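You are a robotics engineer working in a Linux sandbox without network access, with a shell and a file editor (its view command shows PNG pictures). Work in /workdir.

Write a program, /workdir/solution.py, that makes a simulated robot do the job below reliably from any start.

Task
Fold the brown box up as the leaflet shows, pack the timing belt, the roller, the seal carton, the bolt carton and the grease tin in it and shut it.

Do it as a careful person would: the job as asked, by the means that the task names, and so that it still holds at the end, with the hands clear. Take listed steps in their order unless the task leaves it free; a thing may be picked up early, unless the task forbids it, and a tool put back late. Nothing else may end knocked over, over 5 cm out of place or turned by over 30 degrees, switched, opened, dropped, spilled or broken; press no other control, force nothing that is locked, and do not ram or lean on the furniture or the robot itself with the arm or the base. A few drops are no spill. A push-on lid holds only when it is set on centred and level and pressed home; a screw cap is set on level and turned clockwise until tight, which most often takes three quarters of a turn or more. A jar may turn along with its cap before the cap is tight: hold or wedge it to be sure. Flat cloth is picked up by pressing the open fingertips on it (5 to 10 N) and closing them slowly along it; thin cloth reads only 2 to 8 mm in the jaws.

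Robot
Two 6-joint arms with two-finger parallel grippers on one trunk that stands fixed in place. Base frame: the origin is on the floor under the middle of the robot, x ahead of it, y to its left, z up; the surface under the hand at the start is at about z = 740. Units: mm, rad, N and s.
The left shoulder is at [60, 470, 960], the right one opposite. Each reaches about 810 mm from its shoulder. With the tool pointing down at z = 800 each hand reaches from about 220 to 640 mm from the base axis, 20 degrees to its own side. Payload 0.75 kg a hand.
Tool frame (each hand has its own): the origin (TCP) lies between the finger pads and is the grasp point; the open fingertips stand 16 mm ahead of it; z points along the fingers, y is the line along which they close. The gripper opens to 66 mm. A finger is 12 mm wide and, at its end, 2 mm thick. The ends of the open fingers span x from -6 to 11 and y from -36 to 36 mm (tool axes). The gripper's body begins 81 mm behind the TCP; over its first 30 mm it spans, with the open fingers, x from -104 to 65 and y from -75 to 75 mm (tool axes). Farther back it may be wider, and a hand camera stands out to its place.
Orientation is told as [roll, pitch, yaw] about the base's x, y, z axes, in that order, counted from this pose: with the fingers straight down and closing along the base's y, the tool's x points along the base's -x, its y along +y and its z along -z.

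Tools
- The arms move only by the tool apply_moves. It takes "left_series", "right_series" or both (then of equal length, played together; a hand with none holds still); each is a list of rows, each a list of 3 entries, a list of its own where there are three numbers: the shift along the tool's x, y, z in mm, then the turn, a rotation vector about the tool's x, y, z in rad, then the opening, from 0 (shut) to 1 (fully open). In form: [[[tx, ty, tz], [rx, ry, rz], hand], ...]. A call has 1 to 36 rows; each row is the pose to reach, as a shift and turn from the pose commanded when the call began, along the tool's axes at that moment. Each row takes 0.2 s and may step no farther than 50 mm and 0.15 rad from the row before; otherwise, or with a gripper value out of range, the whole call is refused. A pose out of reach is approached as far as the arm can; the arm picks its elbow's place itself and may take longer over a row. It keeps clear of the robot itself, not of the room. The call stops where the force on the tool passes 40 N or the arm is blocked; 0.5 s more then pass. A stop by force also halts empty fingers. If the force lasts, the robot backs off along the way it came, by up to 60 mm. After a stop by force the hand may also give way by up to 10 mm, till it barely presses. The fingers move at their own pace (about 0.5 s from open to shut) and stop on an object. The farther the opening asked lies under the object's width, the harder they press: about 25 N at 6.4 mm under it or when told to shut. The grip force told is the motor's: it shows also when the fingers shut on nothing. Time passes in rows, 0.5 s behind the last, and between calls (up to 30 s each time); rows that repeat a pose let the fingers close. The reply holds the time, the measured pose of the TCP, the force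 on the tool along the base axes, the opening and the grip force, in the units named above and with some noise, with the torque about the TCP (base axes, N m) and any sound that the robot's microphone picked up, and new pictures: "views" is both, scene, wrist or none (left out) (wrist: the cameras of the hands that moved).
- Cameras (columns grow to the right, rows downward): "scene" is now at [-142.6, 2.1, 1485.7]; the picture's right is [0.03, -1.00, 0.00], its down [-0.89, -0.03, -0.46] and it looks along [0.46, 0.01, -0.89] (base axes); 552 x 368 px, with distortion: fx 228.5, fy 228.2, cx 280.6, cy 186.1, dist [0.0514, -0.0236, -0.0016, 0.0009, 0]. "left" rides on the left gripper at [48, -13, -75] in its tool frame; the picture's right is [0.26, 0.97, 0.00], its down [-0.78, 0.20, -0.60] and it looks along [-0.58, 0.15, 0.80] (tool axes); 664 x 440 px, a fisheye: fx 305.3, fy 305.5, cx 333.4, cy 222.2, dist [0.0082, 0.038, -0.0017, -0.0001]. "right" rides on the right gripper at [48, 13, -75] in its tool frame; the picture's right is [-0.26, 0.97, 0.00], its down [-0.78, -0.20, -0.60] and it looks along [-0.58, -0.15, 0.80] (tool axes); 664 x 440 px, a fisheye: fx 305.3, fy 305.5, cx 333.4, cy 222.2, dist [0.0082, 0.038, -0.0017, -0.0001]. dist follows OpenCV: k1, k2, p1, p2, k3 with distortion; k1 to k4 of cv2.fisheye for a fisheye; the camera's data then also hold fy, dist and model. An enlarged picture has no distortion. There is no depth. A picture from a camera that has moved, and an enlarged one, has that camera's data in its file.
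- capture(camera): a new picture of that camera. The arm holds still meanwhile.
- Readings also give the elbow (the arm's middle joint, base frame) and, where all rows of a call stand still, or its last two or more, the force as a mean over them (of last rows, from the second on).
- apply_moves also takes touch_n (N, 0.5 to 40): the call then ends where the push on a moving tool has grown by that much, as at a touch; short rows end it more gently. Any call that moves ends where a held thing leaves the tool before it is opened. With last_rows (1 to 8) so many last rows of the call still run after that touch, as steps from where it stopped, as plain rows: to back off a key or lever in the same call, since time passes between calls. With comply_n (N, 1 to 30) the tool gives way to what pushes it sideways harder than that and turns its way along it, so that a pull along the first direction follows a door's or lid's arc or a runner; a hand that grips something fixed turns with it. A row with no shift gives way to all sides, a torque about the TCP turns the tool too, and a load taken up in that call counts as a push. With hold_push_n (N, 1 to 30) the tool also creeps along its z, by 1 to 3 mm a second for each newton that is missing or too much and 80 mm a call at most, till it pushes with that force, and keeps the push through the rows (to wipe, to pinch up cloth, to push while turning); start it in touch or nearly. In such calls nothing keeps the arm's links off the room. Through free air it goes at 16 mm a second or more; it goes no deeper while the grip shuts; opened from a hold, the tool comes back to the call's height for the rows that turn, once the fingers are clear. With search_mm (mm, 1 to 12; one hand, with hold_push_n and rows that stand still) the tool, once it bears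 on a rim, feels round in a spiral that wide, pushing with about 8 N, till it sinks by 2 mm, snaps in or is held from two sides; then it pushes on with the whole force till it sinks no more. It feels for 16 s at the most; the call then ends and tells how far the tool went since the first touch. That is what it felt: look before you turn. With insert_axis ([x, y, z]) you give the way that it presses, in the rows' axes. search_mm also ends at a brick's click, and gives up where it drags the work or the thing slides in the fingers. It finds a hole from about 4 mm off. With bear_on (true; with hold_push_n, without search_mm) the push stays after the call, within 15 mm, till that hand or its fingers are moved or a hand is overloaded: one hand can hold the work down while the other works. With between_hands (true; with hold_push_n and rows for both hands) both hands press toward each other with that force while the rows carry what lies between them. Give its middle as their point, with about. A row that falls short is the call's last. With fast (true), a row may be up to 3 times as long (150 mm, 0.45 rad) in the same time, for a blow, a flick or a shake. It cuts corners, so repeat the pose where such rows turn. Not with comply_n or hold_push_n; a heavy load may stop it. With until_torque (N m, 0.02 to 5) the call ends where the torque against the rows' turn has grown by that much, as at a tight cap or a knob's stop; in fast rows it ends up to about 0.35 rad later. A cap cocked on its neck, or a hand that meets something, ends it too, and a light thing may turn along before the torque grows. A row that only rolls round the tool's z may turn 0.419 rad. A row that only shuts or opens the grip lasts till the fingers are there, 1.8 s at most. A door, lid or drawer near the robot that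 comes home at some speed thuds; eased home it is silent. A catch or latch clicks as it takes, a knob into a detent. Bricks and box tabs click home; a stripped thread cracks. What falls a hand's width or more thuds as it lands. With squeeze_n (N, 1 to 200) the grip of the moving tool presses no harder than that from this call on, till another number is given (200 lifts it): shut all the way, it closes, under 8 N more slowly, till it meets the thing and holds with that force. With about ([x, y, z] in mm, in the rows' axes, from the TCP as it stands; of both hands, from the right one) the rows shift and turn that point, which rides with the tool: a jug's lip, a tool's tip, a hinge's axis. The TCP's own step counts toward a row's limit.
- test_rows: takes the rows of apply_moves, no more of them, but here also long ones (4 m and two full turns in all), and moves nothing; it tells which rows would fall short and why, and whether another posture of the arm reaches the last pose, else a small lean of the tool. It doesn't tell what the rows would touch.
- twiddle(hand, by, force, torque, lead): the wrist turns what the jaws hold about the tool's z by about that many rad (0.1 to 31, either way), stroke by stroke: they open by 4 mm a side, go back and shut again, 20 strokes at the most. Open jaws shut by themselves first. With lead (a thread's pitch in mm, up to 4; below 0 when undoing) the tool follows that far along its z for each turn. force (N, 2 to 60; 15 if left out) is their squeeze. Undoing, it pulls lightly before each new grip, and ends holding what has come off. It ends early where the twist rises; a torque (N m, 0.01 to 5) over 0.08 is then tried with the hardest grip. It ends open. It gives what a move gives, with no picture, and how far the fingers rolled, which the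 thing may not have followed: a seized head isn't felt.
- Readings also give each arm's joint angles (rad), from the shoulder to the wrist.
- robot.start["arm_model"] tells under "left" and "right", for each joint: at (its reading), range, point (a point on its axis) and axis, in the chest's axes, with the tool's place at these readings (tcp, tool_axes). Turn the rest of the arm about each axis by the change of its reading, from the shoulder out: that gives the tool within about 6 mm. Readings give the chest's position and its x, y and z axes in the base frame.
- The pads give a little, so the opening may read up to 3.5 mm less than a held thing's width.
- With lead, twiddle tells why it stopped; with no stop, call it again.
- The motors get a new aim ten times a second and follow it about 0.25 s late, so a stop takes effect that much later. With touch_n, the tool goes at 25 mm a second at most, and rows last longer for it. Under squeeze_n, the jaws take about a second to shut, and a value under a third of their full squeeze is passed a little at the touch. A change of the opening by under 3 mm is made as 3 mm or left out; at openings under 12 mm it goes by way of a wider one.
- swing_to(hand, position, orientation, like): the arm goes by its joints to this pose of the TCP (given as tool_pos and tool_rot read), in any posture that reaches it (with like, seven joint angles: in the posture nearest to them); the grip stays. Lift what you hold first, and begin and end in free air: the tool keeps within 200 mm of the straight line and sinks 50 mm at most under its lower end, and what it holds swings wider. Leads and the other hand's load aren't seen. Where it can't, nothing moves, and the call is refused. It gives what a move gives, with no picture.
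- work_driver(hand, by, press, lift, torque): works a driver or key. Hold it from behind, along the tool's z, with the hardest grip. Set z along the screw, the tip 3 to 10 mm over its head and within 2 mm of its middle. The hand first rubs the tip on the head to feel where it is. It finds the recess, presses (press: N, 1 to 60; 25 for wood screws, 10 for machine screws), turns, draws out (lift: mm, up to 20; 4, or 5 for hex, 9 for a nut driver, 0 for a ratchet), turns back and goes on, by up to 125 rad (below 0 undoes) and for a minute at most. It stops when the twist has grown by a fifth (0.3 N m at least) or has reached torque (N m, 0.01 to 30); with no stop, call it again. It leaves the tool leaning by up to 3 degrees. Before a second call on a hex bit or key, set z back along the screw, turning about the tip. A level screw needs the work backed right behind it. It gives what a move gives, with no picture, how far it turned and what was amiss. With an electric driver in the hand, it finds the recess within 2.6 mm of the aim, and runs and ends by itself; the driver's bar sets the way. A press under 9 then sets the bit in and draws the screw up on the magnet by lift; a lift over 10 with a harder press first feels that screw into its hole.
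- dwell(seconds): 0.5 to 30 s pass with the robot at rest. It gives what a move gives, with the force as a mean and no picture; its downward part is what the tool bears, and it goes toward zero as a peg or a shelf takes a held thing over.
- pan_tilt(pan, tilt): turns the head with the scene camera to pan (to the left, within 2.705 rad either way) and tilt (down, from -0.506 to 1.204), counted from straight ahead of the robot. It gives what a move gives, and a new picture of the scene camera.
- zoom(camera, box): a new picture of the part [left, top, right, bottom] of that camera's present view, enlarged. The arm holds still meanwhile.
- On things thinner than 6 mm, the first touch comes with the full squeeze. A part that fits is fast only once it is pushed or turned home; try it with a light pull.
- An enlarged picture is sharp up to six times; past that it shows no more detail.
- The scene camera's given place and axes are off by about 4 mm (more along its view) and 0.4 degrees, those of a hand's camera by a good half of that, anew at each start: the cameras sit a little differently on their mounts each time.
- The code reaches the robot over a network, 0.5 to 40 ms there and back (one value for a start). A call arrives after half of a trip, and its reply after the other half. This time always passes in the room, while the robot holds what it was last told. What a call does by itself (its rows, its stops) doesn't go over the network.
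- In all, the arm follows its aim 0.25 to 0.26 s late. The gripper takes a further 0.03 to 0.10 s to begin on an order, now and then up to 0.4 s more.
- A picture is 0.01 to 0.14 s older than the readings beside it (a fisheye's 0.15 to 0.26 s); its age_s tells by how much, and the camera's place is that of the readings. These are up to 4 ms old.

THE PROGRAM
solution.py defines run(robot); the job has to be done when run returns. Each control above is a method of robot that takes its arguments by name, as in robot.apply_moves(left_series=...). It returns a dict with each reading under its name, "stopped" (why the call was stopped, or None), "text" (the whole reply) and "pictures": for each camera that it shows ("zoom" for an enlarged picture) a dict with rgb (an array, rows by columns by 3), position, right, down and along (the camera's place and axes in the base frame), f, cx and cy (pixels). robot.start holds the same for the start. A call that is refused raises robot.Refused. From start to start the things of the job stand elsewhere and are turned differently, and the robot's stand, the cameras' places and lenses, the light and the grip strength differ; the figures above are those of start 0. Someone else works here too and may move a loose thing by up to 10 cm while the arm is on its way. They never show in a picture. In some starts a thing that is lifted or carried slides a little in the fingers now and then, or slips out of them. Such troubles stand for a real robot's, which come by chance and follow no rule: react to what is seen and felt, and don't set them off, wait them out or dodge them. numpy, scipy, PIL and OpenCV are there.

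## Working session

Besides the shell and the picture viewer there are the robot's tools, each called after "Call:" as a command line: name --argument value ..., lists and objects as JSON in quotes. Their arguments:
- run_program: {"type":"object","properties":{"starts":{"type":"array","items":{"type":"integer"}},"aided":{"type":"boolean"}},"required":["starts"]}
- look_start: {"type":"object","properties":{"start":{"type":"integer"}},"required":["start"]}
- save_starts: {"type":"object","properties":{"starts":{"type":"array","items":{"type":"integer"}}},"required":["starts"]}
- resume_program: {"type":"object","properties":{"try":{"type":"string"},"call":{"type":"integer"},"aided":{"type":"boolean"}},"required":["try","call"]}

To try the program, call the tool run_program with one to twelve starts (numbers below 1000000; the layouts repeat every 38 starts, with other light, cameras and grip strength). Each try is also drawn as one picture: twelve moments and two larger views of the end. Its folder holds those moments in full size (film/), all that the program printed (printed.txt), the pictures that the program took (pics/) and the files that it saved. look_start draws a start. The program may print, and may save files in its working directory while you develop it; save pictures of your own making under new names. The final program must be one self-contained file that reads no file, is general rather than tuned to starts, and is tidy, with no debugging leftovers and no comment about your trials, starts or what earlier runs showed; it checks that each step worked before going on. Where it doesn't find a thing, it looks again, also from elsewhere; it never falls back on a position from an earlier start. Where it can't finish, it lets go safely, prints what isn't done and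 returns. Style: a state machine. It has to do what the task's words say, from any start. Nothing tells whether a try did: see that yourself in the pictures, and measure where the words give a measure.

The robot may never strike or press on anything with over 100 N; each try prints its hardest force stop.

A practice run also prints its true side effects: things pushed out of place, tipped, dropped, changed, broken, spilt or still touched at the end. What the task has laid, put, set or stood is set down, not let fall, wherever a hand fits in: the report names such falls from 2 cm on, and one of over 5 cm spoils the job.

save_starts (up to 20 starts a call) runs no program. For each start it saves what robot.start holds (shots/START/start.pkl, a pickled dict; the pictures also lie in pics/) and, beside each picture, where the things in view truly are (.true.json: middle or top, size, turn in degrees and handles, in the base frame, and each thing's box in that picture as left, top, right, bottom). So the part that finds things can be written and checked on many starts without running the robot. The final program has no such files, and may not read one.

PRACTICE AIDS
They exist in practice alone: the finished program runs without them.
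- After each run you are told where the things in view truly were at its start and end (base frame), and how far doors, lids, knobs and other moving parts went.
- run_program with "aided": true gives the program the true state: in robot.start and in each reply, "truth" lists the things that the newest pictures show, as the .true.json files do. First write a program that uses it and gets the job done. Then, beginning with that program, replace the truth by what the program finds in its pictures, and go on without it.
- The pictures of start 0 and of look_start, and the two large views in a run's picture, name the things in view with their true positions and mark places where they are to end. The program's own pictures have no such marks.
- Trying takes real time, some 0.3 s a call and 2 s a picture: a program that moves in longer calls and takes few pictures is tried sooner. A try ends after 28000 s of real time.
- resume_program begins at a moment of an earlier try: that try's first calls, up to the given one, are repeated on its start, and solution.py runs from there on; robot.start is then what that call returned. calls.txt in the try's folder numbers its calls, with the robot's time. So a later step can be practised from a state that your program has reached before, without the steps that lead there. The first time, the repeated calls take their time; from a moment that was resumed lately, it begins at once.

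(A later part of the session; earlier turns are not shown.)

```bash
cd /workdir; ls; ls dev; cat dev/mk.sh; cat dev/last.sh; cat dev/base.py; cat dev/kin.py
```

```text
dev
pics
runs
shots
solution.py
start0
a10.py
a11.py
a12.py
a13.py
a14.py
a15.py
a5.py
a6.py
a7.py
a8.py
a9.py
base.py
cal_obs.pkl
cam.py
e1.py
e10.py
e11.py
e12.py
e13.py
e14.py
e15.py
e16.py
e17.py
e18.py
e19.py
e2.py
e20.py
e21.py
e22.py
e23.py
e24.py
e25.py
e26.py
e3.py
e4.py
e5.py
e6.py
e7.py
e8.py
e9.py
fold.py
h.py
kin.py
last.sh
lib0.py
mk.sh
mo.py
mont.py
poses.npy
cd /workdir; (sed '/^class Bot/,$d' dev/base.py; cat dev/kin.py dev/mo.py dev/fold.py dev/$1.py) > solution.py
d=$(ls -d /workdir/runs/* | tail -1); echo $d; grep -v '^ *$' $d/printed.txt | cut -c1-${1:-200}
import numpy as np, pickle, time
from scipy.spatial.transform import Rotation as Rot
np.set_printoptions(precision=1, suppress=True, linewidth=200)
R0 = np.diag([-1.0, 1.0, -1.0])
def rpy2R(r): return Rot.from_euler('xyz', r).as_matrix() @ R0
def R2rpy(R): return Rot.from_matrix(R @ R0).as_euler('xyz')
def rv(v): return Rot.from_rotvec(v).as_matrix()
def logR(R): return Rot.from_matrix(R).as_rotvec()
def unit(v): v=np.asarray(v,float); return v/np.linalg.norm(v)
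def frame(z, y):
    z=unit(z); y=np.asarray(y,float); y=unit(y-z*(y@z)); return np.column_stack([np.cross(y,z),y,z])
class Bot:
    def __init__(s, robot):
        s.r=robot; s.last=robot.start; s.cmd={}; s.log=[]; s.grip={}
        for h in ('left','right'):
            s.cmd[h]=s.pose(h); s.grip[h]=min(1.0,s.last[h+'_grip_width']/66.0)
    def pose(s,h): return np.array(s.last[h+'_tool_pos'],float), rpy2R(s.last[h+'_tool_rot'])
    def rows(s,h,way,step,turn):
        p0,Q0=s.cmd[h]; p,Q,g=p0,Q0,s.grip[h]; out=[]
        for w in way:
            p1=np.asarray(w[0],float); Q1=w[1]; g1=w[2] if len(w)>2 and w[2] is not None else g
            d=logR(Q.T@Q1); n=max(1,int(np.ceil(max(np.linalg.norm(p1-p)/step,np.linalg.norm(d)/turn)+1e-6)))
            for k in range(1,n+1):
                out.append((p+(p1-p)*k/n,Q@rv(d*k/n),g1))
            p,Q,g=p1,Q1,g1
        return out
    def move(s,left=None,right=None,step=30,turn=0.12,**kw):
        seq={h:s.rows(h,w,step,turn) for h,w in (('left',left),('right',right)) if w is not None}
        n=max(len(v) for v in seq.values())
        for v in seq.values(): v+= [v[-1]]*(n-len(v))
        views=kw.pop('views',None)
        for i in range(0,n,36):
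            a={}
            for h,v in seq.items():
                p0,Q0=s.cmd[h]
                a[h+'_series']=[[(Q0.T@(p-p0)).tolist(),logR(Q0.T@Q).tolist(),float(g)] for p,Q,g in v[i:i+36]]
                e=v[i:i+36][-1]; s.cmd[h]=(e[0],e[1]); s.grip[h]=e[2]
            if views and i+36>=n: a['views']=views
            s.last=s.r.apply_moves(**a,**kw)
            s.notes(); s.log.append((dict(s.cmd),{k:v for k,v in s.last.items() if k not in('pictures','text')}))
            if s.last['stopped'] or 'out of reach' in s.last['text']:
                pass
                for h in seq: s.cmd[h]=s.pose(h)
                break
        return s.last
    def notes(s):
        for l in s.last['text'].split('\n'):
            if not l.startswith(('stops so far','clock','left_','right_','chest','head pan','left joints','right joints')): print('   NOTE',l)
    def show(s,h,tag=''):
        p,Q=s.pose(h); c,C=s.cmd[h]
        print(tag,h[0],'t',s.last['clock'],'p',p,'p-cmd',p-c,'rot-cmd',np.degrees(logR(Q@C.T)),'F',np.array(s.last[h+'_ft_force']),'w',s.last[h+'_grip_width'])
    def truth(s,r=None):
        return {t['name']:t for t in (r or s.last).get('truth',[])}
SIDE={'left':-1.0,'right':1.0}
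SHOULDER={'left':np.array([60.,470.,960.]),'right':np.array([60.,-470.,960.])}
UPPER=np.hypot(59.55,300); BEND=np.arctan2(59.55,300); FORE=300.; HAND=200.
QLO=np.array([-3.054,-1.815,0.035,-3.054,-1.833,-3.054]); QHI=np.array([3.054,1.222,3.107,3.054,2.199,3.054])
def Rx(a): c,s=np.cos(a),np.sin(a); return np.array([[1,0,0],[0,c,-s],[0,s,c]])
def Ry(a): c,s=np.cos(a),np.sin(a); return np.array([[c,0,s],[0,1,0],[-s,0,c]])
def Rz(a): c,s=np.cos(a),np.sin(a); return np.array([[c,-s,0],[s,c,0],[0,0,1]])
def fk(h,q):
    s=SIDE[h]; A=Rz(s*q[0]); e=SHOULDER[h]+A@Ry(q[1]+BEND)[:,2]*UPPER
    B=A@Ry(q[1]+q[2]); w=e+B[:,2]*FORE
    Q=B@Rz(s*q[3])@Ry(q[4])@Rz(s*q[5])
    return w+Q[:,2]*HAND,Q,e,w
def ik(h,p,Q,flip=False):
    s=SIDE[h]; w=np.asarray(p)-Q[:,2]*HAND-SHOULDER[h]
    q0=s*np.arctan2(w[1],w[0]); r=np.hypot(w[0],w[1]); d=np.linalg.norm(w)
    c=(d*d-UPPER**2-FORE**2)/(2*UPPER*FORE)
    if abs(c)>=1: return None
    e=np.arccos(c); q1=np.arctan2(r,w[2])-np.arctan2(FORE*np.sin(e),UPPER+FORE*c)-BEND; q2=e+BEND
    M=(Rz(s*q0)@Ry(q1+q2)).T@Q
    q4=np.arccos(np.clip(M[2,2],-1,1)); a=np.arctan2(M[1,2],M[0,2]); g=np.arctan2(M[2,1],-M[2,0])
    if flip: q4=-q4; a-=np.pi*np.sign(a); g-=np.pi*np.sign(g)
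    return np.array([q0,q1,q2,s*a,q4,s*g])
def q7(q): return [float(v) for v in (q[0],q[1],0,q[2],q[3],q[4],q[5])]
def q6(q): return np.array([q[0],q[1],q[3],q[4],q[5],q[6]])
def best_ik(h,p,Q,near=None):
    c=[q for q in (ik(h,p,Q),ik(h,p,Q,True)) if q is not None and np.all(q>QLO+0.02) and np.all(q<QHI-0.02)]
    if not c: return None
    if near is None: return c[0]
    return min(c,key=lambda q:np.abs(q-near).sum())
def jway(b,h,p,Q,g=None):
    q0=q6(b.last[h+'_joint angles']); q1=best_ik(h,p,Q,q0)
    assert q1 is not None,('no ik',h,p)
    n=max(2,int(np.ceil(max(np.abs(q1-q0).sum()/0.2,np.linalg.norm(p-b.cmd[h][0])/35))))
    return [fk(h,q0+(q1-q0)*k/n)[:2]+(g,) for k in range(1,n+1)]
def jac(h,q):
    s=SIDE[h]; p,Q,e,w=fk(h,q); A=Rz(s*q[0]); B=A@Ry(q[1]+q[2])
    ax=[s*A[:,2],A[:,1],A[:,1],s*B[:,2],(B@Rz(s*q[3]))[:,1],s*Q[:,2]]; at=[SHOULDER[h],SHOULDER[h],e,w,w,w]
    return np.array([np.r_[np.cross(a,p-o)/1000,a] for a,o in zip(ax,at)]).T
```

```bash
cd /workdir; cat dev/mo.py; cat dev/fold.py
```

```text
import copy,glob
COMPL=np.array([15,3.3,3.8,11,4.5,80])*1e-3
LAGP=np.array([2,6,6,2,1,3])*1e-3; LAGM=np.array([-2,-19,-6,-2,-6,-2])*1e-3
HANDS=('left','right'); Z3=np.zeros(3); UP=np.array([0,0,1.]); TIPX=3.4
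OFF3={'right':np.radians([-0.35,-0.27,0.36,1.39,-1.01,4.17]),'left':np.radians([0.14,-0.05,0.06,-0.75,0.16,0.4])}
SEEN={}; STRICT=True
class Rig:
    def __init__(s,robot,off=None):
        s.r=robot; s.last=robot.start; s.off=off or {h:np.zeros(6) for h in HANDS}
        s.cmd={h:s.read(h) for h in HANDS}; s.grip={h:s.width(h) for h in HANDS}
        s.lag={h:(LAGP+LAGM)/2 for h in HANDS}; s.push={h:Z3 for h in HANDS}; s.aim={h:s.q(h) for h in HANDS}
        s.hist={}; s.restore()
    def key(s): return (round(s.last['clock'],1),)+tuple(np.round(np.r_[s.last['left_tool_pos'],s.last['right_tool_pos']]))
    def keep(s):
        s.hist[s.key()]=copy.deepcopy((s.cmd,s.grip,s.lag,s.push,s.aim)); pickle.dump(s.hist,open('st.pkl','wb'))
    def restore(s):
        if s.last['clock']<.5: return
        best=None
        for f in sorted(glob.glob('/workdir/runs/*/st.pkl'))[-25:]:
            for k,v in pickle.load(open(f,'rb')).items():
                if isinstance(k,tuple):
                    e=np.abs(np.subtract(k,s.key())).sum()
                    if best is None or e<=best[0]: best=(e,v,f)
        print('restored',best[0],best[2]); s.cmd,s.grip,s.lag,s.push,s.aim=best[1]
    def still(s,h,n): q=s.aim[h]; return [(q,s.lag[h],s.push[h],s.grip[h],None)]*n
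    def wait(s,h,t): return s.play(**{h:s.still(h,max(1,int(t/.2)))})
    def settle(s,h,t,side=0,tol=1.,n=4,mask=(1,1,1),**k):
        for i in range(n):
            e=(t-s.tip(h,side))*mask
            if np.linalg.norm(e)<tol: break
            q=s.aim[h]; J=jac(h,q)[:3]; C=(J*COMPL)@J.T*1000; f=s.push[h]+np.linalg.solve(C+.5*np.eye(3),e)
            s.go(h,(t,fk(h,q)[1],s.grip[h],f,1),side=side,**k)
    def read(s,h): return np.array(s.last[h+'_tool_pos'],float),rpy2R(s.last[h+'_tool_rot'])
    def width(s,h): return min(66.,s.last[h+'_grip_width'])
    def q(s,h):
        q=q6(s.last[h+'_joint angles']); p,Q=s.read(h); p0,Q0=fk(h,q)[:2]; J=jac(h,q)
        return q+np.linalg.solve(J.T@J+1e-4*np.eye(6),J.T@np.r_[(p-p0)/1000,logR(Q@Q0.T)])+s.off[h]
    def pose(s,h): return fk(h,s.q(h))[:2]
    def tip(s,h,side=0):
        p,Q=s.pose(h); return p+Q@[TIPX,side*s.width(h)/2,16]
    def plan(s,h,way,side=0,step=25,turn=0.1):
        """way: (tip point, Q, opening mm, push force[, rows]); the tip is that of finger `side`"""
        q=s.aim[h]; p,Q=fk(h,q)[:2]; w=s.grip[h]; lag=s.lag[h]; f=s.push[h]; out=[]
        at=lambda w:np.array([TIPX,side*w/2,16]); t=p+Q@at(w)
        for e in way:
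            t1,Q1,w1,f1=e[:4]; f1=np.asarray(f1,float); d=logR(Q.T@Q1)
            n=e[4] if len(e)>4 else max(1,int(np.ceil(max(np.linalg.norm(t1-t)/step,np.linalg.norm(d)/turn,np.linalg.norm(f1-f)/6,abs(side*(w1-w))/6))))
            for k in range(1,n+1):
                u=k/n; Qk=Q@rv(d*u); wk=w+(w1-w)*u; fu=f+(f1-f)*u
                qn=best_ik(h,t+(t1-t)*u-Qk@at(wk),Qk,q); assert qn is not None,(h,t,t1)
                lag=np.clip(lag+(qn-q)*4,LAGM,LAGP); q=qn
                tau=jac(h,q).T@np.r_[fu,np.cross(Qk@at(wk)/1000,fu)]
                out.append((q,lag,fu,wk,q-s.off[h]+lag+COMPL*tau))
            t,Q,f,w=t1,Q1,f1,w1
        return out
    def jplan(s,h,t,Q,w,side=0):
        q0=s.aim[h]; p=t-Q@[TIPX,side*w/2,16]; q1=best_ik(h,p,Q,q0); assert q1 is not None,(h,t)
        n=max(2,int(np.ceil(max(np.abs(q1-q0).sum()/0.2,np.linalg.norm(p-fk(h,q0)[0])/35))))
        lag=np.clip(s.lag[h]+(q1-q0)*4,LAGM,LAGP)
        return [(q,lag,Z3,w,q-s.off[h]+lag) for q in np.linspace(q0,q1,n+1)[1:]]
    def play(s,kw={},**plans):
        rows={}
        for h,pl in plans.items():
            p,Q=s.cmd[h]; rows[h]=[]
            for e in pl:
                p1,Q1=(p,Q) if e[4] is None else fk(h,e[4])[:2]; d=logR(Q.T@Q1); n=int(max(np.linalg.norm(p1-p)/48,np.linalg.norm(d)/.145))+1
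                rows[h]+=[(p+(p1-p)*k/n,Q@rv(d*k/n),e) for k in range(1,n+1)]; p,Q=p1,Q1
        n=max(map(len,rows.values()))
        for v in rows.values(): v+=[v[-1]]*(n-len(v))
        for i in range(0,n,36):
            a={}
            for h,v in rows.items():
                p0,Q0=s.cmd[h]; v=v[i:i+36]
                a[h+'_series']=[[(Q0.T@(p-p0)).tolist(),logR(Q0.T@Q).tolist(),float(np.clip(e[3]/66,0,1))] for p,Q,e in v]
                s.cmd[h]=v[-1][:2]; s.aim[h],s.lag[h],s.push[h],s.grip[h]=v[-1][2][:4]
            s.last=s.r.apply_moves(**a,**kw)
            for l in s.last['text'].split('\n'):
                if not l.startswith(('stops so far','clock','left_','right_','chest','head pan','left joints','right joints')): print('   NOTE',l)
            if s.last['stopped'] or 'out of reach' in s.last['text']:
                for h in (HANDS if s.last['stopped'] else rows): s.cmd[h]=s.read(h); s.aim[h]=s.q(h); s.push[h]=Z3
                s.keep(); assert not STRICT or 'held thing' in s.last['text'],angs(s); return False
            s.keep()
        return True
    def go(s,h,*way,kw={},**k): return s.play(kw,**{h:s.plan(h,way,**k)})
    def truth(s): d={t['name']:t for t in s.last.get('truth',[])}; SEEN.update(d); return d
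LASTA={}
def angs(b):
    t=b.truth(); t={n:v for n,v in t.items() if n=='brown box' or abs(v.get('now',0)-LASTA.get(n,-99))>1.5}; LASTA.update({n:v.get('now',0) for n,v in t.items()}); s=' '.join(f"{''.join(w[0] for w in n.split()[2:]) if n!='brown box lid flap' else 'flap'}={v['now']:.0f}" for n,v in sorted(t.items()) if n.startswith('brown') and 'now' in v)
    if 'brown box' in t: s+=f" box {[int(v) for v in t['brown box']['centre']]} {t['brown box']['yaw']:.0f}"+(f" tilt {t['brown box']['tilt']}" if t['brown box']['tilt'] else '')
    return s
def margin(h,poses):
    m=9; q=None
    for t,Q in poses:
        p=t-Q@[TIPX,0,16]; q=best_ik(h,p,Q,q)
        if q is None: return -1
        m=min(m,(q-QLO).min(),(QHI-q).min(),(600-np.linalg.norm(p-Q[:,2]*HAND-SHOULDER[h]))/100)
    return m
class Lab:
    def __init__(s,robot,o=(470.75,-45.57),yaw=-4.75,off=OFF3):
        s.b=Rig(robot,off); s.o=np.r_[o,740.]; s.B=Rz(np.radians(yaw))
    def W(s,*p): return s.o+s.B@np.array(p,float)
    def sh(s,h,tag=''):
        b=s.b; print(tag,h[0],'+',(b.tip(h,1)-s.o)@s.B,'-',(b.tip(h,-1)-s.o)@s.B,'F',np.array(b.last[h+'_ft_force'])@s.B,'w',b.last[h+'_grip_width'],b.last[h+'_grasp_force'],angs(b))
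    def Q(s,d,tilt,sg=1):
        """fingers lean so that they point along d (box frame) by tilt degrees; closing axis +y along sg*d"""
        d=s.B@unit(d); t=np.radians(tilt); return frame(d*np.sin(t)-UP*np.cos(t),sg*(d*np.cos(t)+UP*np.sin(t)))
    def locate(s):
        t=s.b.truth(); c=t['brown box']; A=[(0,0)]; P=[c['centre'][:2]]
        for n,p in (('left side',(-101.5,0)),('right side',(101.5,0)),('front wall',(0,-91.6)),('back wall',(0,91.6))):
            if 'brown box '+n in t: A.append(p); P.append(t['brown box '+n]['pivot'][:2])
        A=np.array(A,float); P=np.array(P); a=A-A.mean(0); p=P-P.mean(0); y0=np.radians(c['yaw'])
        y=np.arctan2((a[:,0]*p[:,1]-a[:,1]*p[:,0]).sum()+3000*np.sin(y0),(a*p).sum()+3000*np.cos(y0))
        s.B=Rz(y); s.o=np.r_[P.mean(0)-s.B[:2,:2]@A.mean(0),740.]; s.yaw=np.degrees(y)
    def ang(s,n,d=0): s.b.truth(); return SEEN.get('brown box '+n,{}).get('now',d)
    def park(s,h,p=None,Q=R0):
        b=s.b; b.play(**{h:b.jplan(h,np.array([300,-SIDE[h]*400,980.]) if p is None else p,Q,66)})
    def hop(s,h,t,Q,w,side=0,z=110):
        b=s.b; t0=b.tip(h); Q0=fk(h,b.aim[h])[1]
        if t0[2]<740+z-10: b.go(h,(np.r_[t0[:2],740+z],Q0,b.grip[h],Z3))
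        b.play(**{h:b.jplan(h,np.r_[t[:2],max(t[2],740+z)],Q,w,side)}); b.go(h,(t,Q,w,Z3),side=side)
    def drag2(s,o,yaw,at={'left':(-50,250),'right':(-50,-60)},P=20):
        b=s.b; s.locate(); Q=s.Q((0,1,0),0); D=-P*UP; B=Rz(np.radians(yaw)); Q1=B@s.B.T@Q; t0={}; t1={}
        for h,a in at.items():
            t0[h]=s.W(*a,4); t1[h]=np.r_[o,740]+B@np.r_[a,4]; s.hop(h,t0[h]+UP*10,Q,66)
        b.play(**{h:b.plan(h,[(t0[h],Q,66,D)],step=5) for h in at})
        t1={h:t1[h]+b.tip(h)-t0[h] for h in at}; t0={h:b.tip(h) for h in at}
        for k in range(3):
            e={h:(t1[h]-b.tip(h))*[1,1,0] for h in at}; m=max(np.linalg.norm(v) for v in e.values()); print('drag',e)
            if m<5: break
            n=int(m/8)+2; F={h:D+.5*P*e[h]/max(np.linalg.norm(e[h]),4)*(1+.15*k) for h in at}
            b.play(**{h:b.plan(h,[(t1[h]-e[h],fk(h,b.aim[h])[1],66,F[h],2),(t1[h],Q1,66,F[h],n)]) for h in at})
        b.play(**{h:b.plan(h,[(b.tip(h),Q1,66,D,2),(b.tip(h),Q1,66,Z3,3),(b.tip(h)+UP*60,Q1,66,Z3,3)]) for h in at}); s.locate(); print(s.o,s.yaw)
    def drag(s,h,at,o,yaw,d=(0,1,0)):
        b=s.b; s.locate(); Q=s.Q(d,0); P=np.array([0,0,-25.]); t=s.W(*at,4)
        s.hop(h,t+UP*10,Q,66); b.go(h,(t,Q,66,P),step=5)
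        B=Rz(np.radians(yaw)); t=np.r_[o,740]+B@np.r_[at,4]; Q=B@s.B.T@Q
        b.go(h,(t,Q,66,P),step=10,turn=.04); s.sh(h,'dragged'); b.go(h,(t,Q,66,Z3),(t+UP*30,Q,66,Z3)); s.locate(); print(s.o,s.yaw)
KH=0.35
def moment(th,top=0):
    top=max(top,th); rest=max(0,.68*(top-15)); return max(0,np.radians(th-rest))
def aimQ(L,y,lean):
    """closing axis y (box frame); lean: vector (deg) toward which the body leans"""
    lean=np.array(lean,float); return L.B@rv(np.cross(UP,np.radians(lean)))@frame(-UP,y)
def hold(L,h,at,toward,lean=40,P=28,w=66):
    toward=np.array(toward,float); Q=aimQ(L,np.cross(-UP,toward),toward*lean); t=L.W(*at,4+5*np.sin(np.radians(lean)))
    L.hop(h,t+UP*10,Q,w); L.b.go(h,(t,Q,w,-P*UP),step=5); L.sh(h,'hold')
def unhold(L,h):
    b=L.b; Q=fk(h,b.aim[h])[1]; t=b.tip(h); b.go(h,(t,Q,b.grip[h],Z3),(t+UP*70,Q,b.grip[h],Z3))
class Sweep:
    def __init__(s,L,h,name,hinge,d,Lf,pitch,lean=12,k=KH,deep=12,extra=0):
        s.__dict__.update(locals()); s.b=L.b; s.d=np.array(d,float); s.H=L.W(*hinge,1.5); s.u=L.B@s.d; s.bias=np.zeros(3)
        c=[]
        for s.sg in (1,-1):
            s.Q=aimQ(L,s.sg*s.d,-s.d*lean+np.array(pitch)); c.append((min(.3,margin(h,[(s.at(t)[0]+s.u*33,s.Q) for t in (0,45,90,140)]))+.01*(s.Q[:,0]@L.B@np.array(pitch)>0),s.sg,s.Q))
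        m,s.sg,s.Q=max(c,key=lambda e:e[0])
    def axes(s,th): t=np.radians(th); return -s.u*np.cos(t)+UP*np.sin(t),s.u*np.sin(t)+UP*np.cos(t)
    def at(s,th,top=0,th0=0):
        e,n=s.axes(th); f=min(s.lean+5,90); c=np.interp(th,[25,70],[0,s.deep]); c=max(c,min(th0/3,6))
        t=s.H+s.Lf*e-1.5*n-c*s.axes(max(th,90-f))[0]; t[2]=max(t[2],741.4)
        r=s.Lf-(c if th>90-f else 0); T=s.k*moment(th,top)/r*1000+s.extra*np.interp(th,[133,145,160],[0,5,8])
        return t,T*n-e*np.interp(th,[30,65],[8,0])
    def now(s):
        v=s.b.tip(s.h,-s.sg)-s.H; r=np.hypot(v@s.u,v[2]); return np.degrees(np.arctan2(v[2],-v@s.u)+1.5/r),r
    def sh(s,t):
        b=s.b; h=s.h; a,r=s.now()
        print(t,f'ang {a:.0f} r {r:.0f} bias',s.bias@s.L.B,'F',np.array(b.last[h+'_ft_force'])@s.L.B,angs(b))
    def go(s,T,**k):
        ok=s.b.go(s.h,*[(lambda e:(e[0]+s.bias,s.Q,66,e[1]))(s.at(t,**k)) for t in T],side=-s.sg); return ok
    def run(s,th0,top):
        b=s.b; h=s.h; t,F=s.at(th0,th0=th0); m0=th0/.68+15 if th0>2 else 0; k=dict(top=m0,th0=th0)
        out=t-s.u*9; D=-6*UP*(th0<4); s.L.hop(h,out+UP*8,s.Q,66,-s.sg)
        b.go(h,(out,s.Q,66,D,2),(t,s.Q,66,D+F*.5,3),(t,s.Q,66,D+F,2),side=-s.sg)
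        th=th0
        for t1 in (30,60,90,top-30,top-12,top-4,top,top,top):
            if t1<th or t1>top: continue
            s.go(np.linspace(th,t1,int((t1-th)/6)+2)[1:],**k); th=t1
            if th>=60:
                e=s.at(th,**k)[0]-b.tip(h,-s.sg); a,n=s.axes(th); s.bias+=n*(e@n)*.9+a*(e@a)*.3*(th>=90)
        b.wait(h,2); s.sh('held'); rest=max(th0,.65*(top-15)); top=max(top,m0)
        for t in np.linspace(th,rest,3)[1:]:
            s.bias*=.3; s.go(np.linspace(th,t,6)[1:],top=top); th=t
        t=s.at(rest)[0]-s.u*12; b.go(h,(t,s.Q,66,Z3),(t+UP*50,s.Q,66,Z3),side=-s.sg); s.sh('off')
class Pinch:
    def __init__(s,L,h,name,hinge,d,Lf,pitch=(0,0,0),a=10):
        s.__dict__.update(locals()); s.b=L.b; s.d=np.array(d,float); s.I=L.W(*(np.r_[hinge,4]+a*s.d)); s.P=np.array([0,0,-25.]); c=[]
        for s.sg in (1,-1):
            s.Q0=aimQ(L,s.sg*s.d,pitch); P=[(lambda e:(e[0]-s.sg*e[1][:,1]*25,e[1]))(s.pin(f,50)) for f in (-2,10,20,30,45)]
            c.append((min(.3,margin(h,P))+.01*(s.Q0[:,0]@L.B@np.array(pitch)>0),s.sg,s.Q0))
        m,s.sg,s.Q0=max(c,key=lambda e:e[0]); print('pinch',name,round(m,2),s.sg)
    def sh(s,t):
        b=s.b; h=s.h; L=s.L; e=(b.tip(h,s.sg)-s.I)@L.B
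        print(t,'in',e,'F',np.array(b.last[h+'_ft_force'])@L.B,'w',b.last[h+'_grip_width'],b.last[h+'_grasp_force'],angs(b))
    def pin(s,phi,w,under=0):
        s.phi=phi; Q=rv(np.cross(UP,s.L.B@s.d)*np.radians(phi))@s.Q0; return (s.I-s.sg*Q[:,1]*under/2,Q,w-under,s.P)
    def D(s,th):
        t=np.radians(th); return np.array([s.a+s.Lf*np.cos(t)+1.5*np.sin(t),s.Lf*np.sin(t)-1.5*np.cos(t)-1.5])
    def touch(s,th,phi):
        x,z=s.D(th); f=np.radians(phi); c=z*np.cos(f)-x*np.sin(f); return c,x*np.cos(f)+z*np.sin(f)-c*0.087
    def roll(s,th,c):
        x,z=s.D(th); return np.degrees(np.arctan2(z,x)-np.arcsin(min(1,c/np.hypot(x,z))))
    def go(s,*w,**k): return s.b.go(s.h,*w,side=s.sg,**k)
    def stroke(s,th0,phimax=45):
        w0=min(66,s.a+s.Lf+8); Q=s.pin(-1.8,w0)[1]
        s.L.hop(s.h,s.I+UP*9,Q,w0,s.sg,z=60); s.go((s.I,Q,w0,[0,0,-3]),(s.I,Q,w0,s.P),step=5)
        c,w=s.touch(th0,-1.8); c=c if th0>5 else -1
        s.go(s.pin(-1.8,w),s.pin(-1.8,w-3,6),kw=dict(squeeze_n=11))
        T=[t for t in np.arange(th0+5,150,5) if s.roll(t,c)<=phimax]
        s.go(*[s.pin(s.roll(t,c),s.touch(t,s.roll(t,c))[1]-3,6) for t in T]); s.sh(f'to {T[-1]:.0f} phi {s.phi:.0f}')
        s.go(s.pin(s.phi,66),kw=dict(squeeze_n=200)); e=s.pin(s.phi/2,66); s.go(e,e[:3]+(Z3,),(e[0]+UP*50,e[1],66,Z3)); s.sh('off')
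def ear(L,h,sx,sy,top,a0=-18,lean=30,r=45,z=17):
    b=L.b; Q=aimQ(L,(-sy,0,0),(0,sy*lean,0)); side=-sx*sy; H=np.array([sx*103.,sy*88.2,z])
    def ax(a): a=np.radians(a); return L.B@[-sx*np.sin(a),sy*np.cos(a),0],L.B@[-sx*np.cos(a),-sy*np.sin(a),0]
    def gap(a): a=np.radians(a); return 1.5+4.2*abs(np.sin(a))+2*max(0,-np.cos(a))
    def at(a,m=0): e,n=ax(a); return L.W(*H)+r*e-gap(a)*n-UP*np.interp(a,[40,140],[0,4]),n*.13*moment(a,m)/r*1000
    def now(): v=(b.tip(h,side)-L.W(*H))@L.B; a=np.degrees(np.arctan2(-sx*v[0],sy*v[1])); R=np.hypot(v[0],v[1]); return np.array([a+np.degrees(gap(a+8)/R),R,v[2]])
    def go(A,m=0): b.go(h,*[(at(a,m)[0]+bias,Q,66,at(a,m)[1]) for a in A],side=side)
    t=L.W(sx*(118+60*np.sin(np.radians(max(0,-a0)))),sy*(88+r*np.cos(np.radians(a0))),z); L.hop(h,t,Q,66,side,z=65); bias=t-b.tip(h,side); a0-=4; go([a0])
    for a1 in (0,30,70,top-38,top-18,top-6,top):
        go(np.linspace(a0,a1,int((a1-a0)/9)+2)[1:]); a0=a1; e=at(a1)[0]-b.tip(h,side); u,n=ax(a1)
        a1 in(0,top) and print('ear',a1,now(),np.array(b.last[h+'_ft_force'])@L.B,angs(b)); bias=bias+.8*e-.5*u*(e@u)
    b.wait(h,2); rest=.64*(top-15)
    for a1 in (top-25,rest-12):
        bias=bias*.3; go(np.linspace(a0,a1,5)[1:],top); a0=a1
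    b.go(h,(at(a0)[0]-Q[:,2]*65,Q,66,Z3),side=side); print('off',angs(b))

def chain(A,r):
    """mid-plane point r along the inner wall and the wall's direction, in (Y, z)"""
    a=np.radians(np.cumsum(A)); e=np.c_[-np.cos(a),np.sin(a)]; return np.array([-91.6,1.5])+np.array([48.1,6.7,r])@e,np.degrees(a[2])
def front(L,h,X=0):
    b=L.b; th=L.ang('wall top',6)+L.ang('inner wall',13); bias=np.zeros(3)
    def pose(A,lean,w,c,F,extra=0):
        E,a=chain(A,45.9); t=np.radians(a); n=np.array([np.sin(t),np.cos(t)]); f=np.radians(max(a,90+23-lean) if a<100 else a)
        p=E-1.5*n-c*np.array([-np.cos(f),np.sin(f)])-np.array([np.interp(a,[150,200],[2,0]),0]); p[1]=max(p[1],3)
        return L.W(X,*p)+bias,aimQ(L,(0,1,0),(0,-lean,0)),w,L.B@np.r_[0,F*n+[extra,0]]
    def go(*S):
        assert b.go(h,*[pose(*e) for e in S],side=1,step=8,turn=.06) or print(angs(b)); e=pose(*S[-1])[0]-bias-b.tip(h,1)
        print(S[-1][0],'err',e@L.B,'F',np.array(b.last[h+'_ft_force'])@L.B,'w',b.last[h+'_grip_width'],angs(b)); return e
    A0=(0,th/2,th/2); t,Q,w,F=pose(A0,46,0,9,0); L.hop(h,t-L.B[:,1]*12,Q,0,1,z=60)
    go((A0,46,0,9,0,2))
    bias+=.7*go(((10,th/2+3,th/2+3),46,0,8,1,2),((24,15,22),46,0,8,2,2))
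    bias+=.7*go(((45,17,24),44,20,8,3,0),((60,20,25),42,50,8,3,0))
    bias+=.7*go(((70,26,27),40,66,8,3,0))
    bias+=.7*go(((75,36,33),35,66,8,3,0))
    go(((78,50,44),28,66,8,4,0))
    go(((80,64,54),17,58,8,5,0))
    go(((83,75,63),10,44,9,5,0))
    go(((86,84,73),5,27,10,4,2))
    go(((90,90,90),0,5,12,0,3))
    go(((90,90,90),-3,0,12,0,6))
```

```bash
cd /workdir; cat dev/e22.py; echo ------; cat dev/e25.py; echo -----; cat dev/e26.py; tail -n 30 runs/040_start3/calls.txt | cut -c1-200
```

```text
def raise_flap(L,h,name,hinge,d,Lf,pitch,top,lean=0):
    for k in range(3):
        L.locate(); th=L.ang(name)
        if th>28: break
        Pinch(L,h,name,hinge,d,Lf,pitch).stroke(th)
    L.locate(); Sweep(L,h,name,hinge,d,Lf,pitch,lean).run(L.ang(name),top)
def run(robot):
    L=Lab(robot); b=L.b; W=L.W; h='right'
    L.drag2((380,-135),0)
    L.park('right')
    hold(L,'left',(0,55),(0,1,0))
    for s,n in ((1,'right side'),(-1,'left side')):
        raise_flap(L,h,n,(s*101.5,-50),(-s,0,0),48.2,(0,-10,0),144); L.sh('left')
    print(' '*2000)
------
def run(robot):
    L=Lab(robot); b=L.b; W=L.W; L.locate(); S=((1,'right side'),(-1,'left side'))
    for s,n in S: Sweep(L,'right',n,(s*101.5,-50),(-s,0,0),48.2,(0,-10,0),0,extra=1).run(82,152)
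    for sx in (1,-1): ear(L,'right',sx,-1,144,-28,lean=27)
    unhold(L,'left'); L.park('left'); L.locate()
    hold(L,'right',(0,-20),(0,-1,0),lean=25,w=30)
    for sx in (-1,1): ear(L,'left',sx,1,146,-28,lean=35)
    L.park('left'); unhold(L,'right'); L.locate()
    for k in range(2): Pinch(L,'right','inner wall',(-15,-143),(0,1,0),49.3,a=9).stroke(12*k,40)
    L.park('right'); hold(L,'left',(0,45),(0,1,0),40,w=8); L.locate(); print('clock',b.last['clock'])
    for s,n in S: Sweep(L,'right',n,(s*101.5,-50),(-s,0,0),48.2,(0,-10,0),0).run(L.ang(n),96)
    print('clock',b.last['clock'])
    front(L,'right')
    print(' '*2000)
-----
def run(robot):
    L=Lab(robot); b=L.b; W=L.W; L.locate(); S=((1,'right side'),(-1,'left side'))
    for sx in (-1,1): ear(L,'left',sx,1,146,-37,lean=35 if sx<0 else 42)
    L.park('left'); unhold(L,'right'); L.locate()
    for k in range(2): Pinch(L,'right','inner wall',(-15,-143),(0,1,0),49.3,a=9).stroke(12*k,40)
    L.park('right'); hold(L,'left',(0,45),(0,1,0),40,w=8); L.locate(); print('clock',b.last['clock'])
    for s,n in S: Sweep(L,'right',n,(s*101.5,-50),(-s,0,0),48.2,(0,-10,0),0).run(L.ang(n),96)
    print('clock',b.last['clock'])
    front(L,'right')
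    print(' '*2000)
194 350.4 s apply_moves
195 352.0 s apply_moves
196 353.5 s apply_moves
197 354.6 s apply_moves
198 355.4 s apply_moves
199 357.7 s apply_moves
200 358.8 s apply_moves
201 360.7 s apply_moves
202 361.7 s apply_moves
203 362.4 s apply_moves
204 363.3 s apply_moves
205 364.0 s apply_moves
206 364.8 s apply_moves
207 367.3 s apply_moves
208 368.8 s apply_moves
209 370.4 s apply_moves
210 371.5 s apply_moves
211 374.6 s apply_moves
212 375.7 s apply_moves
213 376.7 s apply_moves
214 378.8 s apply_moves
215 381.2 s apply_moves
216 382.4 s apply_moves
217 383.5 s apply_moves
218 384.6 s apply_moves
219 386.4 s apply_moves
220 387.6 s apply_moves
221 388.7 s apply_moves
222 390.0 s apply_moves
223 390.8 s apply_moves
```

```bash
cd /workdir; ls runs/040_start3 runs/040_start3/film | head -50; grep -v '^ *$' runs/040_start3/printed.txt | tail -n 14 | cut -c1-220; cat dev/cam.py; cat dev/a8.py
```

```text
runs/040_start3:
calls.txt
film
film.png
printed.txt
solution.py
st.pkl

runs/040_start3/film:
00_128s.png
01_145s.png
02_161s.png
03_174s.png
04_193s.png
05_217s.png
06_243s.png
07_270s.png
08_303s.png
09_321s.png
10_361s.png
11_391s.png
held ang 92 r 35 bias [13.1  0.  -1.2] F [-13.6  -5.7   5.6] ls=92 box [400, -130, 741] -1
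off ang 78 r 89 bias [ 1.2  0.  -0.1] F [ 0.2 -0.5 -1.5]  box [400, -130, 741] -1
clock 371.5
(0, 9.85, 9.85) err [-2.   0.2 -1.2] F [-1.4 -4.6  2.9] w 0.0  box [400, -130, 741] -1
(24, 15, 22) err [-0.9 -4.7 -3.8] F [ 4.  -2.  -3.7] w 0.0 fw=25 iw=26 ls=90 rs=89 wt=17 box [401, -130, 741] -1
(60, 20, 25) err [ 1.2 -0.1 -0.4] F [-0.4 -1.8 -1.5] w 50.0 fw=62 lfe=88 rfe=86 rs=87 box [401, -130, 741] -1
(70, 26, 27) err [ 0.6 -1.2  0. ] F [-3.1 -2.9  4.8] w 66.0 fw=73 iw=30 wt=20 box [401, -130, 741] -1
(75, 36, 33) err [ 0.4 -2.4 -1.5] F [-3.9 -1.4  6.6] w 66.0 fw=82 iw=36 lfe=89 rfe=89 wt=24 box [401, -130, 741] -1
(78, 50, 44) err [0.1 0.8 0.9] F [-2.8 -0.2  4.7] w 66.0 iw=49 wt=43 box [401, -130, 741] -1
(80, 64, 54) err [-0.2  4.8  3.8] F [-2.8 -0.8  5.4] w 57.8 rs=89 wt=73 box [401, -130, 741] -1
(83, 75, 63) err [-0.2  5.5  2.5] F [-4.3  0.9  4.7] w 44.5 fw=86 iw=68 wt=75 box [401, -130, 741] -1
(86, 84, 73) err [-0.8  2.3  1.3] F [-2.8  0.1  4.3] w 27.5 fw=88 iw=77 wt=80 box [401, -130, 741] -1
(90, 90, 90) err [-1.1 -3.8 -0.6] F [-4.8 -6.   6.5] w 16.7 fw=90 iw=88 box [401, -130, 741] -1
(90, 90, 90) err [-1.4 -3.9 -0. ] F [ -7.1 -10.9   5.5] w 17.0 iw=91 wt=76 box [401, -130, 741] -1
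import cv2
class Cam:
    def __init__(s,pic):
        s.rgb=pic['rgb']; s.p=np.array(pic['position'],float)
        M=np.column_stack([pic['right'],pic['down'],pic['along']]).astype(float); u,_,v=np.linalg.svd(M); s.R=u@v
        s.f=np.array([pic['f'],pic.get('fy',pic['f'])]); s.c=np.array([pic['cx'],pic['cy']])
        d=pic.get('dist'); s.k=np.zeros(5) if d is None or len(d)==0 else np.array(d,float); s.fish=len(s.k)==4
    def px(s,q):
        if s.fish:
            r=np.maximum(np.hypot(q[...,0],q[...,1]),1e-9); t=np.arctan2(r,q[...,2]); t2=t*t; k=s.k
            m=q[...,:2]*(t*(1+t2*(k[0]+t2*(k[1]+t2*(k[2]+t2*k[3]))))/r)[...,None]
        else:
            z=np.maximum(q[...,2],1e-3); x=q[...,0]/z; y=q[...,1]/z; r2=np.minimum(x*x+y*y,3.0); k=s.k
            d=1+r2*(k[0]+r2*(k[1]+r2*k[4]))
            m=np.stack([x*d+2*k[2]*x*y+k[3]*(r2+2*x*x),y*d+k[2]*(r2+2*y*y)+2*k[3]*x*y],-1)
        return m*s.f+s.c
    def project(s,P): return s.px((np.asarray(P,float)-s.p)@s.R)
    def sample(s,uv,img=None):
        uv=uv.astype(np.float32); return cv2.remap(s.rgb if img is None else img,uv[...,0],uv[...,1],cv2.INTER_LINEAR)
exec(open('dev/base.py').read()+open('dev/kin.py').read()+open('dev/h.py').read()+open('dev/cam.py').read())
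import sys
from scipy.ndimage import gaussian_filter1d
def brown(rgb):
    f=cv2.GaussianBlur(rgb.astype(np.float32),(0,0),0.6)
    return np.dstack([f[...,0]-f[...,2],f.mean(-1),f[...,0]-f[...,1]])
half=[(0,-192),(40,-192),(41,-195),(76,-195),(77,-192),(99,-192),(99,-147),(101.5,-147),None,(103,-146),(139,-146),(148,-130),(148,-88),(149.5,-88),(149.5,88),(148,88),(148,126),(139,143),(103,143),None,(99,143),(112,150),(126,166),(137,190),(137,295),(99,308),(97,312),(90,313),(80,352),(0,352)]
def segs(half):
    S=[]
    for a,b in zip(half,half[1:]):
        if a and b: S+=[(a,b),((-b[0],b[1]),(-a[0],a[1]))]
    return np.array(S,float)
def samples(S,step=4):
    P=[];N=[];I=[]
    for i,(a,b) in enumerate(S):
        L=np.linalg.norm(b-a)
        if L<8: continue
        t=(b-a)/L; n=int((L-4)/step)+1
        for u in np.linspace(2.5,L-2.5,n): P.append(a+t*u); N.append([t[1],-t[0]]); I.append(i)
    return np.array(P),np.array(N),np.array(I)
def measure(c,F,P,N,w):
    P=np.c_[P,np.full(len(P),3.)]; N=np.c_[N,np.zeros(len(N))]
    P[:,2]=np.where(((c.p-P)*N).sum(1)>0,0,3)
    T=np.cross([0,0,1],N); uv=c.project(P); t=c.project(P+T*.5)-uv; t/=np.linalg.norm(t,axis=1)[:,None]; n=np.c_[t[:,1],-t[:,0]]
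    n*=np.sign(((c.project(P+N*.5)-uv)*n).sum(1))[:,None]
    s=np.arange(-w-4,w+4.01,.5); G=uv[:,None]+n[:,None]*s[None,:,None]
    pr=c.sample(G,F); ok=(G[...,0]>1).all(1)&(G[...,0]<F.shape[1]-2).all(1)&(G[...,1]>1).all(1)&(G[...,1]<F.shape[0]-2).all(1)
    g=-gaussian_filter1d(pr[...,0],1.5,axis=1,order=1); k=np.argmax(g[:,8:-8],1)+8; r=np.arange(len(k))
    d=(g[r,k-1]-g[r,k+1])/(2*(g[r,k-1]-2*g[r,k]+g[r,k+1])-1e-9)
    i,o=pr[r,k-6],pr[r,k+6]
    ok&=(i[:,0]/i[:,1]>.3)&(o[:,0]/(o[:,1]+1)<.2)&(o[:,1]>.42*i[:,1])&(i[:,1]>50)&(np.abs(d)<1)
    return P,n,uv+n*(s[k]+.5*np.clip(d,-1,1))[:,None],ok
def fit(c,F,P2,N2,ws=(25,25,16,10,6,4,3)):
    p0,Ra=c.p.copy(),c.R.copy(); x=np.zeros(6); piv=p0+Ra[:,2]*90
    def put(x): M=rv(x[3:]); c.R=M@Ra; c.p=piv+M@(p0-piv)+x[:3]
    for w in ws:
        P,n,m,ok=measure(c,F,P2,N2,w); P,n,m=P[ok],n[ok],m[ok]
        for it in range(3):
            def res(x): put(x); return ((c.project(P)-m)*n).sum(1)
            r=res(x); J=np.column_stack([(res(x+e)-r)/e.sum() for e in np.diag([.01]*3+[1e-4]*3)])
            wt=1/(1+(r/(w/3))**2)/(w/3)**2; pr=np.array([1/6.]*3+[1/.05]*3)**2
            H=J.T@(J*wt[:,None])+np.diag(pr); x=x-np.linalg.solve(H,J.T@(wt*r)+pr*x)
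        r=res(x)
    return len(r),np.median(np.abs(r)),np.sqrt(np.diag(np.linalg.inv(H)))
def load(run):
    out,sc,truth=pickle.load(open(f'runs/{run}/cal.pkl','rb')); o,B=boxframe({t['name']:t for t in truth}); L=[]
    for h,r,pic,cmd in out:
        c=Cam(pic); c.p=(c.p-o)@B; c.R=B.T@c.R; L.append((h,r,c,c.p.copy(),c.R.copy(),brown(c.rgb)))
    return o,B,L
if __name__=='__main__':
    P2,N2,I=samples(segs(half)); S=2.5
    Y,X=np.meshgrid(np.arange(370,-210,-1/S),np.arange(160,-160,-1/S)); G=np.stack([X,Y,3+0*X],-1)
    acc=np.zeros(G.shape); ws=np.zeros(X.shape)
    for run in ('020_start3','020_start5'):
        o,B,L=load(run)
        for h,r,c,p0,Ra,F in L:
            n,e,sd=fit(c,F,P2,N2)
            Q=B.T@rpy2R(r[h+'_tool_rot']); p=(np.array(r[h+'_tool_pos'])-o)@B; M=c.R@Ra.T
            print(h[0],n,'%.2f'%e,'tcp',c.p+M@(p-p0)-p,'rot(tool)',np.degrees(Q.T@logR(M)),'sd',sd[:3],np.degrees(sd[3:]))
            if n>80 and e<.6:
                uv=c.project(G); im=c.sample(uv).astype(float); d=G-c.p; D=np.linalg.norm(d,axis=-1)
                w=cv2.erode((im.mean(-1)>48).astype(np.uint8)|0,np.ones((3,3)))
                w=cv2.erode(cv2.morphologyEx(w,cv2.MORPH_CLOSE,np.ones((21,21))),np.ones((21,21)))*(-d[...,2]/D**2*100)**6
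                acc+=im*w[...,None]; ws+=w
    im=(acc/(ws[...,None]+1e-12)).astype(np.uint8); cv2.imwrite('pics/mosaic.png',im[...,::-1])
    for a,b in segs(half): cv2.line(im,(int((370-a[1])*S),int((160-a[0])*S)),(int((370-b[1])*S),int((160-b[0])*S)),(0,255,255),1)
    cv2.imwrite('pics/m.png',im[...,::-1])
```

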